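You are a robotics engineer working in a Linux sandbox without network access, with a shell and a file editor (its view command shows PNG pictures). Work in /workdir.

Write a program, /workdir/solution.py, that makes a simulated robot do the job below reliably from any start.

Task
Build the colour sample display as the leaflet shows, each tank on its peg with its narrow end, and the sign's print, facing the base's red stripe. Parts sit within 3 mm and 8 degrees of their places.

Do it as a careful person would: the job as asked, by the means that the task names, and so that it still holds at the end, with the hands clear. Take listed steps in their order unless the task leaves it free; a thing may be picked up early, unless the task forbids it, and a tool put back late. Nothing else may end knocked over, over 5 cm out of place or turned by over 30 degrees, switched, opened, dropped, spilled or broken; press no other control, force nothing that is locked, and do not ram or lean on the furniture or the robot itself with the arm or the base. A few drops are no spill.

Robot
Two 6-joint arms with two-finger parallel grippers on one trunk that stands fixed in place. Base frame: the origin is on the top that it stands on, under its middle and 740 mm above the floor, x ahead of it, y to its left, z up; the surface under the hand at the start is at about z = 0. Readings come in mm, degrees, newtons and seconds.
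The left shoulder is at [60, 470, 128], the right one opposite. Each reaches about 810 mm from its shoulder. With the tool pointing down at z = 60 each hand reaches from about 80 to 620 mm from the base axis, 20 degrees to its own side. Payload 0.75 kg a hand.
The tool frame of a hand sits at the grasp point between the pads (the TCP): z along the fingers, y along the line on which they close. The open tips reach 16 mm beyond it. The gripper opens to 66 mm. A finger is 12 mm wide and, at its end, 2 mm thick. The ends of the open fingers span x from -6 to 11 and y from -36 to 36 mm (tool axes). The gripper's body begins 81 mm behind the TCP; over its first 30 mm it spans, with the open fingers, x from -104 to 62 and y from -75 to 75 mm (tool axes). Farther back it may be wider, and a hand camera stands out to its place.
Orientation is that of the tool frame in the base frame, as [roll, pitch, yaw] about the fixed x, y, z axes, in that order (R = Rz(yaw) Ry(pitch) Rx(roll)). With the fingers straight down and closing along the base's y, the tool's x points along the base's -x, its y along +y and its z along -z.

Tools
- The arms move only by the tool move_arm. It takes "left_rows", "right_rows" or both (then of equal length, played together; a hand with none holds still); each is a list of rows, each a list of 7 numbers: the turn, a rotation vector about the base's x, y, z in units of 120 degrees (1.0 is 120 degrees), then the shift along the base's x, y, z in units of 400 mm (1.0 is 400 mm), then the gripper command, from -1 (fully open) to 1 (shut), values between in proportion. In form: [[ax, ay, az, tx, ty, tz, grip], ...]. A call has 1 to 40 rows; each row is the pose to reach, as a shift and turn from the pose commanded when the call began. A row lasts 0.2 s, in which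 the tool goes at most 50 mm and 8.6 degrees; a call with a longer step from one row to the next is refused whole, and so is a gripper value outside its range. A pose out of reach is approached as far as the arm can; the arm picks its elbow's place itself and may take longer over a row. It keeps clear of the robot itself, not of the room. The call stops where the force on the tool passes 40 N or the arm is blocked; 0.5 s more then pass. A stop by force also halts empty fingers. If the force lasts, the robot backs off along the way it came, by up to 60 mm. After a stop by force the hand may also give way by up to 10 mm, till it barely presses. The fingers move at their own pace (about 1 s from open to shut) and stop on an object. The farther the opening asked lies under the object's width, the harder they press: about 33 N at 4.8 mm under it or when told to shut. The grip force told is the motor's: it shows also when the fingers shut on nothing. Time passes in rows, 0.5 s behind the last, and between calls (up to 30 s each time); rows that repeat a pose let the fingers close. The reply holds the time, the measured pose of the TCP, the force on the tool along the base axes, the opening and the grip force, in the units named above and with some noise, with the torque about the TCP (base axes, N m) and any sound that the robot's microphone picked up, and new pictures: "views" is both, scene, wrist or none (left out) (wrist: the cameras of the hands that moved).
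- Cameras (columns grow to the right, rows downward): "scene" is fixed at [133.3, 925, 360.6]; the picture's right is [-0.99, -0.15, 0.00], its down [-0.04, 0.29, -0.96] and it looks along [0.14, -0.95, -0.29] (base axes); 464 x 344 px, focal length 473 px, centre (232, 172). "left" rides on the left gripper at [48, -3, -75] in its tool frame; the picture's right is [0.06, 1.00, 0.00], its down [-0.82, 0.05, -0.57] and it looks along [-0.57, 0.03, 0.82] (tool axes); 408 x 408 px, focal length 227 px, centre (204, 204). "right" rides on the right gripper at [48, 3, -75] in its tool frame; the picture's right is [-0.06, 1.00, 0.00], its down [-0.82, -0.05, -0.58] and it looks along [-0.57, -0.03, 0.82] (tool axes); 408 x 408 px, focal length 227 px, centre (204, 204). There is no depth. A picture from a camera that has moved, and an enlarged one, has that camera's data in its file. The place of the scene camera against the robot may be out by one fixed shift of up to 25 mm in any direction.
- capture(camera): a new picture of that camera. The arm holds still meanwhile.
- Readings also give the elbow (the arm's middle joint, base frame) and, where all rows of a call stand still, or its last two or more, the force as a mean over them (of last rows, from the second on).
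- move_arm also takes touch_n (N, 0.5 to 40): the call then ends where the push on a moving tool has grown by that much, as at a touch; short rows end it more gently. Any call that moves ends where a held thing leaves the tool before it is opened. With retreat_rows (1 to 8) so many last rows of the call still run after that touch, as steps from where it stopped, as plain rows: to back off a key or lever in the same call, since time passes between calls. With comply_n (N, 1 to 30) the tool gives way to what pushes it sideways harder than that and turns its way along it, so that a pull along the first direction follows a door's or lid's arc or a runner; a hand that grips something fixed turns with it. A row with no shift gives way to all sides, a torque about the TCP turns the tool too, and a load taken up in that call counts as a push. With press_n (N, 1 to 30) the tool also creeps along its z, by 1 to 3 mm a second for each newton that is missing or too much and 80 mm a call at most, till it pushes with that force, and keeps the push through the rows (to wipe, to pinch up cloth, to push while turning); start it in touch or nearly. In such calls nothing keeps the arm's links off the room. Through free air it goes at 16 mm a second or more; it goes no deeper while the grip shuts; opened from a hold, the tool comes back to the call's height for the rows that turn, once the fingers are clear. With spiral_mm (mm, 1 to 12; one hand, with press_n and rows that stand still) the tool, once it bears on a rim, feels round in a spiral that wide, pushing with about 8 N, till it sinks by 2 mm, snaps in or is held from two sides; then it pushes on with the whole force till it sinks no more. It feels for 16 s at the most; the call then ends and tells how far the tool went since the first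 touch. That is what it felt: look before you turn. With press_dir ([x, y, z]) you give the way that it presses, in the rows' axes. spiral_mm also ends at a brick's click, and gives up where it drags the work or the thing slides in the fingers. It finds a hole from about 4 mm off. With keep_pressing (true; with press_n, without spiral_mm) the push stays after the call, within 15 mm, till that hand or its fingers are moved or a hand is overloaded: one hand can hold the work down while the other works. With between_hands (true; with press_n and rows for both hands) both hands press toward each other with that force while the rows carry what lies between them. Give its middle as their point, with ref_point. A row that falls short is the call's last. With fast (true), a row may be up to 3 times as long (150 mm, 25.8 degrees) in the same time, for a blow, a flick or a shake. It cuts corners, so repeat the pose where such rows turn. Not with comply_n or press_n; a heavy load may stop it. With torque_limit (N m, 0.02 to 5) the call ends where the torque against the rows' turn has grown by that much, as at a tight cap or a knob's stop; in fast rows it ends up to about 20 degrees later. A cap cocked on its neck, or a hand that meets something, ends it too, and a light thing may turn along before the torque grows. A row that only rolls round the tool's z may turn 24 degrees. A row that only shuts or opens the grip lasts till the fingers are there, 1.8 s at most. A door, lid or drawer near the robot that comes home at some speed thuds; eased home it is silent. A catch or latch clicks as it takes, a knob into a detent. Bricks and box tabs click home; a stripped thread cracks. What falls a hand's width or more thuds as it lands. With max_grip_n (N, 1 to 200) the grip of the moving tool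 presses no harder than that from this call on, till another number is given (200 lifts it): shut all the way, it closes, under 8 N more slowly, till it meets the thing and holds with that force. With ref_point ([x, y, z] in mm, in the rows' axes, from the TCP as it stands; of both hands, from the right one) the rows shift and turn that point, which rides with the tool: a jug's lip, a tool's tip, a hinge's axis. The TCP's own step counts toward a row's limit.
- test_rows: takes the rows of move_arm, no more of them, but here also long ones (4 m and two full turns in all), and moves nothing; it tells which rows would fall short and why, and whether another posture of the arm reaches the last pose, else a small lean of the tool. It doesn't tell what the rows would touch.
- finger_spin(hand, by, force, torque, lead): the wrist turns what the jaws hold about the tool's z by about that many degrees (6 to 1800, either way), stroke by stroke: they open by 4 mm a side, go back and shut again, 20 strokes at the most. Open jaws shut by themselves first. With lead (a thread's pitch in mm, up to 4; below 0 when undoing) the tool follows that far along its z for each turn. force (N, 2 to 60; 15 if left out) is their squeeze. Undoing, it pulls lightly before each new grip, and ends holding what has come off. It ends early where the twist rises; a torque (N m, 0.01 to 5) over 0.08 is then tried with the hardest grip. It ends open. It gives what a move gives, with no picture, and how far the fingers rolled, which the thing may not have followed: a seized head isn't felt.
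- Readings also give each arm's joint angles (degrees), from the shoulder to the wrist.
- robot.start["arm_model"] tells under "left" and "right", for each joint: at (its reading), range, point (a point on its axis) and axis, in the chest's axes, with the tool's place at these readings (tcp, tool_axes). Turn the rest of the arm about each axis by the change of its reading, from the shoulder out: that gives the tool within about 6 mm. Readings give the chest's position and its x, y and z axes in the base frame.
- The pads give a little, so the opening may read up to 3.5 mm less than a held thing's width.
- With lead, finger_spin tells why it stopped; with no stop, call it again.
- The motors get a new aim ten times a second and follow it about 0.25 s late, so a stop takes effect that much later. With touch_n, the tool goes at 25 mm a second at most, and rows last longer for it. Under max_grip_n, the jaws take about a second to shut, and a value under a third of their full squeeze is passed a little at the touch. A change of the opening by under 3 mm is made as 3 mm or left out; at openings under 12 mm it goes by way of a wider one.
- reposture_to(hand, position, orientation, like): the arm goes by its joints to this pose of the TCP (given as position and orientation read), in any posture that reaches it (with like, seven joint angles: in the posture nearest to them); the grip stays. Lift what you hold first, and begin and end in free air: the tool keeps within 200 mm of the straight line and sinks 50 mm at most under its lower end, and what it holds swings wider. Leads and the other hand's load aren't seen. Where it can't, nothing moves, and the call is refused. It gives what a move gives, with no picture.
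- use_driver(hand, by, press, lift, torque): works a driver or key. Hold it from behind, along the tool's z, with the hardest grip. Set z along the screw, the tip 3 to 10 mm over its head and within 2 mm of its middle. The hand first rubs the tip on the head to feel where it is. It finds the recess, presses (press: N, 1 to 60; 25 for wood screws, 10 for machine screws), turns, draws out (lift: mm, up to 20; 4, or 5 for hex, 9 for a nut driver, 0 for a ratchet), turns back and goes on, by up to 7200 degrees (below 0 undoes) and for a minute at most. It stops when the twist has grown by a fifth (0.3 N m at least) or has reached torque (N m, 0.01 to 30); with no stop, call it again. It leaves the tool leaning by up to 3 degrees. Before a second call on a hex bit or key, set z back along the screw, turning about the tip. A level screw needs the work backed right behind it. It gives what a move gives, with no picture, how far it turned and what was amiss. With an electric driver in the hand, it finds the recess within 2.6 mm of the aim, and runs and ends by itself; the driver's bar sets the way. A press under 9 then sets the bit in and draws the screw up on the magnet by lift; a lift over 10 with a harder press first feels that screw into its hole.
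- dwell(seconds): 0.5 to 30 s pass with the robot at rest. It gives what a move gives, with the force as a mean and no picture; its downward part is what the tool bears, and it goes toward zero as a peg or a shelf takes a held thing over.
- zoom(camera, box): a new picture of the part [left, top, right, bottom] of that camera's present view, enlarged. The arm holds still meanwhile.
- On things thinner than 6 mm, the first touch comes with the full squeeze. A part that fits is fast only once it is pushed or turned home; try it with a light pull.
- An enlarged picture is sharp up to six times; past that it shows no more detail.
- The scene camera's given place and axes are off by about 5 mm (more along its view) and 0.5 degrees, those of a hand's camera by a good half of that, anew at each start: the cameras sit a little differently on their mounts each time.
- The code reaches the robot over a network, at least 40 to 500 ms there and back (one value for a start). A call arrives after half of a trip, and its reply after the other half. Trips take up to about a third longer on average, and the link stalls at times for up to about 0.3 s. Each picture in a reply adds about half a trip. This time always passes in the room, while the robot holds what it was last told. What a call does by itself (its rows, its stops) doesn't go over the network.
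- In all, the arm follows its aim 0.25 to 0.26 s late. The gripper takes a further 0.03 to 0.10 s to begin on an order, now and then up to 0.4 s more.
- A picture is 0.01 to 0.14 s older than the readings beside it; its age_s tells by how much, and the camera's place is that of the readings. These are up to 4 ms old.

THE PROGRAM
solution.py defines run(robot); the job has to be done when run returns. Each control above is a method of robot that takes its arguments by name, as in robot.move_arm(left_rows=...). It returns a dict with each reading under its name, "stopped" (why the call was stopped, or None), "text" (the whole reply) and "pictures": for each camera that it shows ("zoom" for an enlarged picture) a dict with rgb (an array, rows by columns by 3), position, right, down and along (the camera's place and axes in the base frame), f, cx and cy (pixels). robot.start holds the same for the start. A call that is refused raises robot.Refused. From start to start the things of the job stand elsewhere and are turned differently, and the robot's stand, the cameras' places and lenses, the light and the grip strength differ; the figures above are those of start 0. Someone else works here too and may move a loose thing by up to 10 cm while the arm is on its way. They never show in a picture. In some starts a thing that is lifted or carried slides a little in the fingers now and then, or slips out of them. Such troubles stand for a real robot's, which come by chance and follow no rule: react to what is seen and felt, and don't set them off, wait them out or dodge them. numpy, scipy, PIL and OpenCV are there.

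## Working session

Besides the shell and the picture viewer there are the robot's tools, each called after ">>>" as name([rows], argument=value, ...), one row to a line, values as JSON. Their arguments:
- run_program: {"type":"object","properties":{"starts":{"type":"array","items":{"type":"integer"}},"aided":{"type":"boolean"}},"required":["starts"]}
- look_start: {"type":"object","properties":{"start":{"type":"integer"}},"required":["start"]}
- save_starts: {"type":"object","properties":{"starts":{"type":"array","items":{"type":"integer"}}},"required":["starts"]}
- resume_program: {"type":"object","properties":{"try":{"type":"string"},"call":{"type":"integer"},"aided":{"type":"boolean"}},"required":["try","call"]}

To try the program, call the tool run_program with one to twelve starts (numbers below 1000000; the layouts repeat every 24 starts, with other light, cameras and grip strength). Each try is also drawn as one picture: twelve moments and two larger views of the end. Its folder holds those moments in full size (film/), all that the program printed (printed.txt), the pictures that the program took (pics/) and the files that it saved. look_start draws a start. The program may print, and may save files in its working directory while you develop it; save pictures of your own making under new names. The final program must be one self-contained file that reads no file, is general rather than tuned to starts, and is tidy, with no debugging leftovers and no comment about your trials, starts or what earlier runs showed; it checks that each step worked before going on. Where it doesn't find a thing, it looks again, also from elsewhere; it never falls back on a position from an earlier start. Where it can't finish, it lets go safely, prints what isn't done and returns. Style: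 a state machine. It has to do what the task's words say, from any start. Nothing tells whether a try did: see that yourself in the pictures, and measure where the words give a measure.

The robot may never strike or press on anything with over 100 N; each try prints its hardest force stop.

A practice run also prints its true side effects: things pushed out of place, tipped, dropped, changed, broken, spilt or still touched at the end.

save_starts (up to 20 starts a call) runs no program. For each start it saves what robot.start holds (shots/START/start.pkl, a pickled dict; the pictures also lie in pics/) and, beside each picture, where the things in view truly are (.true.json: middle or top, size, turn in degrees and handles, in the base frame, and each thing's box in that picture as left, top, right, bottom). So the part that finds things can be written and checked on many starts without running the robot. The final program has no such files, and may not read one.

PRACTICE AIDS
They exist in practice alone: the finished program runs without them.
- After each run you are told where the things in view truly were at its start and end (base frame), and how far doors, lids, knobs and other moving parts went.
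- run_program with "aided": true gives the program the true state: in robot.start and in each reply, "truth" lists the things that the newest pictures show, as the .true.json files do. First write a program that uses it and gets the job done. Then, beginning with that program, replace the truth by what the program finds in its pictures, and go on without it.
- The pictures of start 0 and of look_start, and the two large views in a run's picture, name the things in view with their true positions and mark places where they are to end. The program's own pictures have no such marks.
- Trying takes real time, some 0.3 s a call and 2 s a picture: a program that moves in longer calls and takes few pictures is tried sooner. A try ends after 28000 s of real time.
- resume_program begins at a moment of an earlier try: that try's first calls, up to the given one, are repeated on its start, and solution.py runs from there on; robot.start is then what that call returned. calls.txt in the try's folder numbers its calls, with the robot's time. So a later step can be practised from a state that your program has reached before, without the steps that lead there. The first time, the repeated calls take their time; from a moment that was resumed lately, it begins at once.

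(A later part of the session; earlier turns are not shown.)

>>> run_program(starts=[0,1,2,3,4,5])

```text
start 0: the program crashed; ended at 76 s after 66 calls; force stops 1, the hardest at 91 N; side effects: none; picture: runs/010_start0/film.png
truly, at the start (base frame, mm): black display base middle [227.0, 12.0, 10.0], turned -170.0 degrees; stepped side panel middle [333.0, 395.0, 64.0], turned -98.0 degrees; stepped side panel middle [339.0, 440.0, 64.0], turned -98.0 degrees; pegged shelf middle [261.0, 238.0, 20.0], turned 4.0 degrees; pegged shelf middle [279.0, -164.0, 23.0], turned 9.0 degrees; red sample tank middle [427.0, -39.0, 13.0], turned -91.0 degrees; orange sample tank middle [364.0, -290.0, 13.0], turned 129.0 degrees; yellow sample tank middle [571.0, -222.0, 13.0], turned -38.0 degrees; green sample tank middle [208.0, -266.0, 13.0], turned -85.0 degrees; blue sample tank middle [123.0, -280.0, 13.0], turned 34.0 degrees; purple sample tank middle [284.0, -338.0, 13.0], turned -86.0 degrees; black sample tank middle [418.0, -428.0, 13.0], turned 107.0 degrees; white sample tank middle [457.0, -351.0, 13.0], turned -11.0 degrees; teal header sign middle [317.0, 352.0, 40.0], turned -8.0 degrees; shelf rest middle [279.0, -164.0, 8.0], turned 9.0 degrees; shelf rest middle [377.0, 231.0, 8.0], turned -19.0 degrees
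truly, at the end (base frame, mm): black display base middle [227.0, 12.0, 10.0], turned -170.0 degrees; stepped side panel middle [333.0, 395.0, 64.0], turned -98.0 degrees; stepped side panel middle [339.0, 440.0, 64.0], turned -98.0 degrees; pegged shelf middle [261.0, 238.0, 20.0], turned 4.0 degrees; pegged shelf middle [279.0, -164.0, 23.0], turned 9.0 degrees; red sample tank middle [427.0, -39.0, 13.0], turned -91.0 degrees; orange sample tank middle [364.0, -290.0, 13.0], turned 129.0 degrees; green sample tank middle [208.0, -266.0, 13.0], turned -85.0 degrees; blue sample tank middle [123.0, -280.0, 13.0], turned 34.0 degrees; purple sample tank middle [284.0, -338.0, 13.0], turned -86.0 degrees; black sample tank middle [418.0, -428.0, 13.0], turned 107.0 degrees; white sample tank middle [457.0, -351.0, 13.0], turned -11.0 degrees; teal header sign middle [317.0, 352.0, 40.0], turned -8.0 degrees; shelf rest middle [279.0, -164.0, 8.0], turned 9.0 degrees; shelf rest middle [377.0, 231.0, 8.0], turned -19.0 degrees; sample display leaflet middle [607.0, 50.0, 133.0], turned -93.0 degrees
Traceback (most recent call last):
  File "solution.py", line 578, in run
    step(a,shifted(G,[0,0,h]),F*Fk,rows,dead,turnw)
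    ~~~~^^^^^^^^^^^^^^^^^^^^^^^^^^^^^^^^^^^^^^^^^^^
  File "solution.py", line 559, in step
    q=a.q;a.send([a.aim+d*(k+1)/rows for k in range(rows)])
          ~~~~~~^^^^^^^^^^^^^^^^^^^^^^^^^^^^^^^^^^^^^^^^^^^
  File "solution.py", line 465, in send
    reply = self.robot.move_arm(**{self.name + '_rows': rows}, **options)
  File "solution.py", line 541, in call
    r = getattr(s._r, name)(**kw); s._put(name, kw, r); return r
Refused: row 1 steps farther than a row can; nothing moved

start 1: the program crashed; ended at 121 s after 81 calls; force stops 0; side effects: none; picture: runs/010_start1/film.png
truly, at the start (base frame, mm): black display base middle [311.0, 57.0, 10.0], turned -82.0 degrees; stepped side panel middle [299.0, 362.0, 64.0], turned -85.0 degrees; stepped side panel middle [296.0, 407.0, 64.0], turned -85.0 degrees; pegged shelf middle [504.0, 121.0, 15.0], turned -92.0 degrees; pegged shelf middle [400.0, -178.0, 23.0], turned 1.0 degrees; orange sample tank middle [210.0, -284.0, 13.0], turned -86.0 degrees; yellow sample tank middle [436.0, -480.0, 13.0], turned -110.0 degrees; blue sample tank middle [395.0, -307.0, 13.0], turned 97.0 degrees; black sample tank middle [356.0, -395.0, 13.0], turned 10.0 degrees; white sample tank middle [492.0, -269.0, 13.0], turned -101.0 degrees; teal header sign middle [294.0, 317.0, 40.0], turned 5.0 degrees; shelf rest middle [400.0, -178.0, 8.0], turned 1.0 degrees; shelf rest middle [395.0, 248.0, 8.0], turned 3.0 degrees; sample display leaflet middle [655.0, -35.0, 133.0], turned -88.0 degrees; slotted rack middle [290.0, 361.0, 9.0], turned -85.0 degrees
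truly, at the end (base frame, mm): black display base middle [311.0, 57.0, 10.0], turned -82.0 degrees; stepped side panel middle [299.0, 362.0, 64.0], turned -85.0 degrees; stepped side panel middle [296.0, 407.0, 64.0], turned -85.0 degrees; pegged shelf middle [504.0, 121.0, 15.0], turned -92.0 degrees; pegged shelf middle [400.0, -178.0, 23.0], turned 1.0 degrees; red sample tank middle [236.0, -158.0, 13.0], turned 168.0 degrees; orange sample tank middle [210.0, -284.0, 13.0], turned -86.0 degrees; blue sample tank middle [395.0, -307.0, 13.0], turned 97.0 degrees; white sample tank middle [492.0, -269.0, 13.0], turned -101.0 degrees; teal header sign middle [294.0, 317.0, 40.0], turned 5.0 degrees; shelf rest middle [400.0, -178.0, 8.0], turned 1.0 degrees; shelf rest middle [395.0, 248.0, 8.0], turned 3.0 degrees; sample display leaflet middle [655.0, -35.0, 133.0], turned -88.0 degrees; slotted rack middle [290.0, 361.0, 9.0], turned -85.0 degrees
Traceback (most recent call last):
  File "solution.py", line 578, in run
    step(a,shifted(G,[0,0,h]),F*Fk,rows,dead,turnw)
    ~~~~^^^^^^^^^^^^^^^^^^^^^^^^^^^^^^^^^^^^^^^^^^^
  File "solution.py", line 559, in step
    q=a.q;a.send([a.aim+d*(k+1)/rows for k in range(rows)])
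          ~~~~~~^^^^^^^^^^^^^^^^^^^^^^^^^^^^^^^^^^^^^^^^^^^
  File "solution.py", line 465, in send
    reply = self.robot.move_arm(**{self.name + '_rows': rows}, **options)
  File "solution.py", line 541, in call
    r = getattr(s._r, name)(**kw); s._put(name, kw, r); return r
Refused: row 1 steps farther than a row can; nothing moved

start 2: the program crashed; ended at 47 s after 38 calls; force stops 0; side effects: none; picture: runs/010_start2/film.png
truly, at the start (base frame, mm): black display base middle [326.0, -72.0, 10.0], turned -91.0 degrees; stepped side panel middle [296.0, 325.0, 64.0], turned -88.0 degrees; stepped side panel middle [295.0, 370.0, 64.0], turned -88.0 degrees; pegged shelf middle [197.0, 168.0, 23.0], turned 169.0 degrees; pegged shelf middle [124.0, -271.0, 16.0], turned 2.0 degrees; red sample tank middle [461.0, -432.0, 13.0], turned 77.0 degrees; orange sample tank middle [466.0, -131.0, 13.0], turned -70.0 degrees; yellow sample tank middle [303.0, -398.0, 13.0], turned 50.0 degrees; green sample tank middle [495.0, -568.0, 13.0], turned -91.0 degrees; blue sample tank middle [614.0, -353.0, 13.0], turned -20.0 degrees; purple sample tank middle [472.0, -261.0, 13.0], turned -173.0 degrees; black sample tank middle [561.0, -452.0, 13.0], turned 118.0 degrees; white sample tank middle [486.0, -341.0, 13.0], turned -171.0 degrees; teal header sign middle [289.0, 280.0, 40.0], turned 2.0 degrees; shelf rest middle [265.0, 169.0, 8.0], turned -2.0 degrees; shelf rest middle [305.0, -266.0, 8.0], turned -3.0 degrees
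truly, at the end (base frame, mm): black display base middle [326.0, -72.0, 10.0], turned -91.0 degrees; stepped side panel middle [296.0, 325.0, 64.0], turned -88.0 degrees; stepped side panel middle [295.0, 370.0, 64.0], turned -88.0 degrees; pegged shelf middle [197.0, 168.0, 23.0], turned 169.0 degrees; pegged shelf middle [124.0, -271.0, 16.0], turned 2.0 degrees; red sample tank middle [461.0, -432.0, 13.0], turned 77.0 degrees; orange sample tank middle [466.0, -131.0, 13.0], turned -70.0 degrees; yellow sample tank middle [303.0, -398.0, 13.0], turned 50.0 degrees; green sample tank middle [495.0, -568.0, 13.0], turned -91.0 degrees; blue sample tank middle [614.0, -353.0, 13.0], turned -20.0 degrees; purple sample tank middle [472.0, -261.0, 13.0], turned -173.0 degrees; black sample tank middle [561.0, -452.0, 13.0], turned 118.0 degrees; white sample tank middle [486.0, -341.0, 13.0], turned -171.0 degrees; teal header sign middle [289.0, 280.0, 40.0], turned 2.0 degrees; shelf rest middle [265.0, 169.0, 8.0], turned -2.0 degrees; shelf rest middle [305.0, -266.0, 8.0], turned -3.0 degrees
Traceback (most recent call last):
  File "solution.py", line 578, in run
    step(a,shifted(G,[0,0,h]),F*Fk,rows,dead,turnw)
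    ~~~~^^^^^^^^^^^^^^^^^^^^^^^^^^^^^^^^^^^^^^^^^^^
  File "solution.py", line 559, in step
    q=a.q;a.send([a.aim+d*(k+1)/rows for k in range(rows)])
          ~~~~~~^^^^^^^^^^^^^^^^^^^^^^^^^^^^^^^^^^^^^^^^^^^
  File "solution.py", line 465, in send
    reply = self.robot.move_arm(**{self.name + '_rows': rows}, **options)
  File "solution.py", line 541, in call
    r = getattr(s._r, name)(**kw); s._put(name, kw, r); return r
Refused: row 1 steps farther than a row can; nothing moved

start 3: the program crashed; ended at 115 s after 83 calls; force stops 1, the hardest at 68 N; side effects: none; picture: runs/010_start3/film.png
truly, at the start (base frame, mm): black display base middle [277.0, -36.0, 10.0], turned 4.0 degrees; stepped side panel middle [325.0, 347.0, 64.0], turned -94.0 degrees; stepped side panel middle [328.0, 391.0, 64.0], turned -94.0 degrees; pegged shelf middle [380.0, 159.0, 23.0], turned -9.0 degrees; pegged shelf middle [330.0, -247.0, 23.0], turned 9.0 degrees; red sample tank middle [403.0, -363.0, 13.0], turned -17.0 degrees; orange sample tank middle [389.0, -471.0, 13.0], turned 126.0 degrees; yellow sample tank middle [597.0, -302.0, 13.0], turned -153.0 degrees; green sample tank middle [235.0, -352.0, 13.0], turned 47.0 degrees; blue sample tank middle [500.0, -387.0, 13.0], turned 151.0 degrees; purple sample tank middle [515.0, -141.0, 13.0], turned -126.0 degrees; black sample tank middle [218.0, -438.0, 13.0], turned 179.0 degrees; white sample tank middle [485.0, -6.0, 13.0], turned -7.0 degrees; teal header sign middle [313.0, 302.0, 40.0], turned -4.0 degrees; shelf rest middle [380.0, 159.0, 8.0], turned -9.0 degrees; shelf rest middle [330.0, -247.0, 8.0], turned 9.0 degrees
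truly, at the end (base frame, mm): black display base middle [277.0, -36.0, 10.0], turned 4.0 degrees; stepped side panel middle [325.0, 347.0, 64.0], turned -94.0 degrees; stepped side panel middle [328.0, 391.0, 64.0], turned -94.0 degrees; pegged shelf middle [380.0, 159.0, 23.0], turned -9.0 degrees; pegged shelf middle [330.0, -247.0, 23.0], turned 9.0 degrees; red sample tank middle [403.0, -363.0, 13.0], turned -17.0 degrees; orange sample tank middle [389.0, -471.0, 13.0], turned 126.0 degrees; yellow sample tank middle [597.0, -302.0, 13.0], turned -153.0 degrees; green sample tank middle [235.0, -352.0, 13.0], turned 47.0 degrees; blue sample tank middle [500.0, -387.0, 13.0], turned 151.0 degrees; purple sample tank middle [515.0, -141.0, 13.0], turned -126.0 degrees; black sample tank middle [218.0, -438.0, 13.0], turned 179.0 degrees; white sample tank middle [485.0, -6.0, 13.0], turned -7.0 degrees; teal header sign middle [313.0, 302.0, 40.0], turned -4.0 degrees; shelf rest middle [380.0, 159.0, 8.0], turned -9.0 degrees; shelf rest middle [330.0, -247.0, 8.0], turned 9.0 degrees
Traceback (most recent call last):
  File "solution.py", line 578, in run
    step(a,shifted(G,[0,0,h]),F*Fk,rows,dead,turnw)
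    ~~~~^^^^^^^^^^^^^^^^^^^^^^^^^^^^^^^^^^^^^^^^^^^
  File "solution.py", line 559, in step
    q=a.q;a.send([a.aim+d*(k+1)/rows for k in range(rows)])
          ~~~~~~^^^^^^^^^^^^^^^^^^^^^^^^^^^^^^^^^^^^^^^^^^^
  File "solution.py", line 465, in send
    reply = self.robot.move_arm(**{self.name + '_rows': rows}, **options)
  File "solution.py", line 541, in call
    r = getattr(s._r, name)(**kw); s._put(name, kw, r); return r
Refused: row 1 steps farther than a row can; nothing moved

start 4: the program ran to its end; ended at 168 s after 114 calls; force stops 0; side effects: none; picture: runs/010_start4/film.png
truly, at the start (base frame, mm): black display base middle [298.0, -23.0, 10.0], turned -83.0 degrees; stepped side panel middle [329.0, 344.0, 64.0], turned -87.0 degrees; stepped side panel middle [327.0, 389.0, 64.0], turned -87.0 degrees; pegged shelf middle [413.0, 225.0, 23.0], turned 4.0 degrees; pegged shelf middle [391.0, -226.0, 23.0], turned 2.0 degrees; red sample tank middle [509.0, -420.0, 13.0], turned -90.0 degrees; orange sample tank middle [435.0, -331.0, 13.0], turned -73.0 degrees; yellow sample tank middle [301.0, -492.0, 13.0], turned -167.0 degrees; green sample tank middle [275.0, -311.0, 13.0], turned -57.0 degrees; blue sample tank middle [353.0, -393.0, 13.0], turned -22.0 degrees; purple sample tank middle [565.0, -361.0, 13.0], turned -84.0 degrees; black sample tank middle [197.0, -402.0, 13.0], turned -11.0 degrees; white sample tank middle [468.0, -113.0, 13.0], turned -130.0 degrees; teal header sign middle [322.0, 299.0, 40.0], turned 3.0 degrees; shelf rest middle [367.0, 228.0, 8.0], turned -12.0 degrees; shelf rest middle [391.0, -226.0, 8.0], turned 2.0 degrees
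truly, at the end (base frame, mm): black display base middle [298.0, -23.0, 10.0], turned -83.0 degrees; stepped side panel middle [329.0, 344.0, 64.0], turned -87.0 degrees; stepped side panel middle [327.0, 389.0, 64.0], turned -87.0 degrees; pegged shelf middle [413.0, 225.0, 23.0], turned 4.0 degrees; pegged shelf middle [391.0, -226.0, 23.0], turned 2.0 degrees; red sample tank middle [509.0, -420.0, 13.0], turned -90.0 degrees; orange sample tank middle [435.0, -331.0, 13.0], turned -73.0 degrees; yellow sample tank middle [301.0, -492.0, 13.0], turned -167.0 degrees; green sample tank middle [275.0, -311.0, 13.0], turned -57.0 degrees; blue sample tank middle [353.0, -393.0, 13.0], turned -22.0 degrees; purple sample tank middle [565.0, -361.0, 13.0], turned -84.0 degrees; black sample tank middle [197.0, -402.0, 13.0], turned -11.0 degrees; white sample tank middle [468.0, -113.0, 13.0], turned -130.0 degrees; teal header sign middle [322.0, 299.0, 40.0], turned 3.0 degrees; shelf rest middle [391.0, -226.0, 8.0], turned 2.0 degrees; shelf rest middle [367.0, 228.0, 8.0], turned -12.0 degrees
4 calls 5.142857142857143 12.0 rot 0.29 after [0.19 0.29 0.36 0.41 0.65 0.72 0.74 0.92 1.05 1.21 1.28 1.33 2.11 2.71] z 1.5 197

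start 5: the program crashed; ended at 106 s after 76 calls; force stops 0; side effects: none; picture: runs/010_start5/film.png
truly, at the start (base frame, mm): black display base middle [304.0, 12.0, 10.0], turned 178.0 degrees; stepped side panel middle [461.0, 352.0, 64.0], turned -102.0 degrees; stepped side panel middle [471.0, 396.0, 64.0], turned -102.0 degrees; pegged shelf middle [376.0, 170.0, 23.0], turned 2.0 degrees; pegged shelf middle [248.0, -176.0, 7.0], turned -163.0 degrees; red sample tank middle [499.0, -142.0, 13.0], turned 159.0 degrees; orange sample tank middle [438.0, -378.0, 13.0], turned -66.0 degrees; yellow sample tank middle [582.0, -477.0, 13.0], turned 27.0 degrees; green sample tank middle [529.0, -393.0, 13.0], turned 63.0 degrees; blue sample tank middle [448.0, -285.0, 13.0], turned 85.0 degrees; purple sample tank middle [572.0, -284.0, 13.0], turned -118.0 degrees; black sample tank middle [198.0, -412.0, 13.0], turned 35.0 degrees; white sample tank middle [231.0, -327.0, 13.0], turned -123.0 degrees; teal header sign middle [443.0, 310.0, 40.0], turned -12.0 degrees; shelf rest middle [376.0, -214.0, 8.0], turned -3.0 degrees; shelf rest middle [376.0, 170.0, 8.0], turned 2.0 degrees
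truly, at the end (base frame, mm): black display base middle [304.0, 12.0, 10.0], turned 178.0 degrees; stepped side panel middle [461.0, 352.0, 64.0], turned -102.0 degrees; stepped side panel middle [471.0, 396.0, 64.0], turned -102.0 degrees; pegged shelf middle [376.0, 170.0, 23.0], turned 2.0 degrees; pegged shelf middle [248.0, -176.0, 7.0], turned -163.0 degrees; red sample tank middle [499.0, -142.0, 13.0], turned 159.0 degrees; orange sample tank middle [438.0, -378.0, 13.0], turned -66.0 degrees; yellow sample tank middle [582.0, -477.0, 13.0], turned 27.0 degrees; green sample tank middle [529.0, -393.0, 13.0], turned 63.0 degrees; blue sample tank middle [448.0, -285.0, 13.0], turned 85.0 degrees; purple sample tank middle [572.0, -284.0, 13.0], turned -118.0 degrees; black sample tank middle [198.0, -412.0, 13.0], turned 35.0 degrees; white sample tank middle [231.0, -327.0, 13.0], turned -123.0 degrees; teal header sign middle [443.0, 310.0, 40.0], turned -12.0 degrees; shelf rest middle [376.0, -214.0, 8.0], turned -3.0 degrees; shelf rest middle [376.0, 170.0, 8.0], turned 2.0 degrees
Traceback (most recent call last):
  File "solution.py", line 578, in run
    step(a,shifted(G,[0,0,h]),F*Fk,rows,dead,turnw)
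    ~~~~^^^^^^^^^^^^^^^^^^^^^^^^^^^^^^^^^^^^^^^^^^^
  File "solution.py", line 559, in step
    q=a.q;a.send([a.aim+d*(k+1)/rows for k in range(rows)])
          ~~~~~~^^^^^^^^^^^^^^^^^^^^^^^^^^^^^^^^^^^^^^^^^^^
  File "solution.py", line 465, in send
    reply = self.robot.move_arm(**{self.name + '_rows': rows}, **options)
  File "solution.py", line 541, in call
    r = getattr(s._r, name)(**kw); s._put(name, kw, r); return r
Refused: row 1 steps farther than a row can; nothing moved
```

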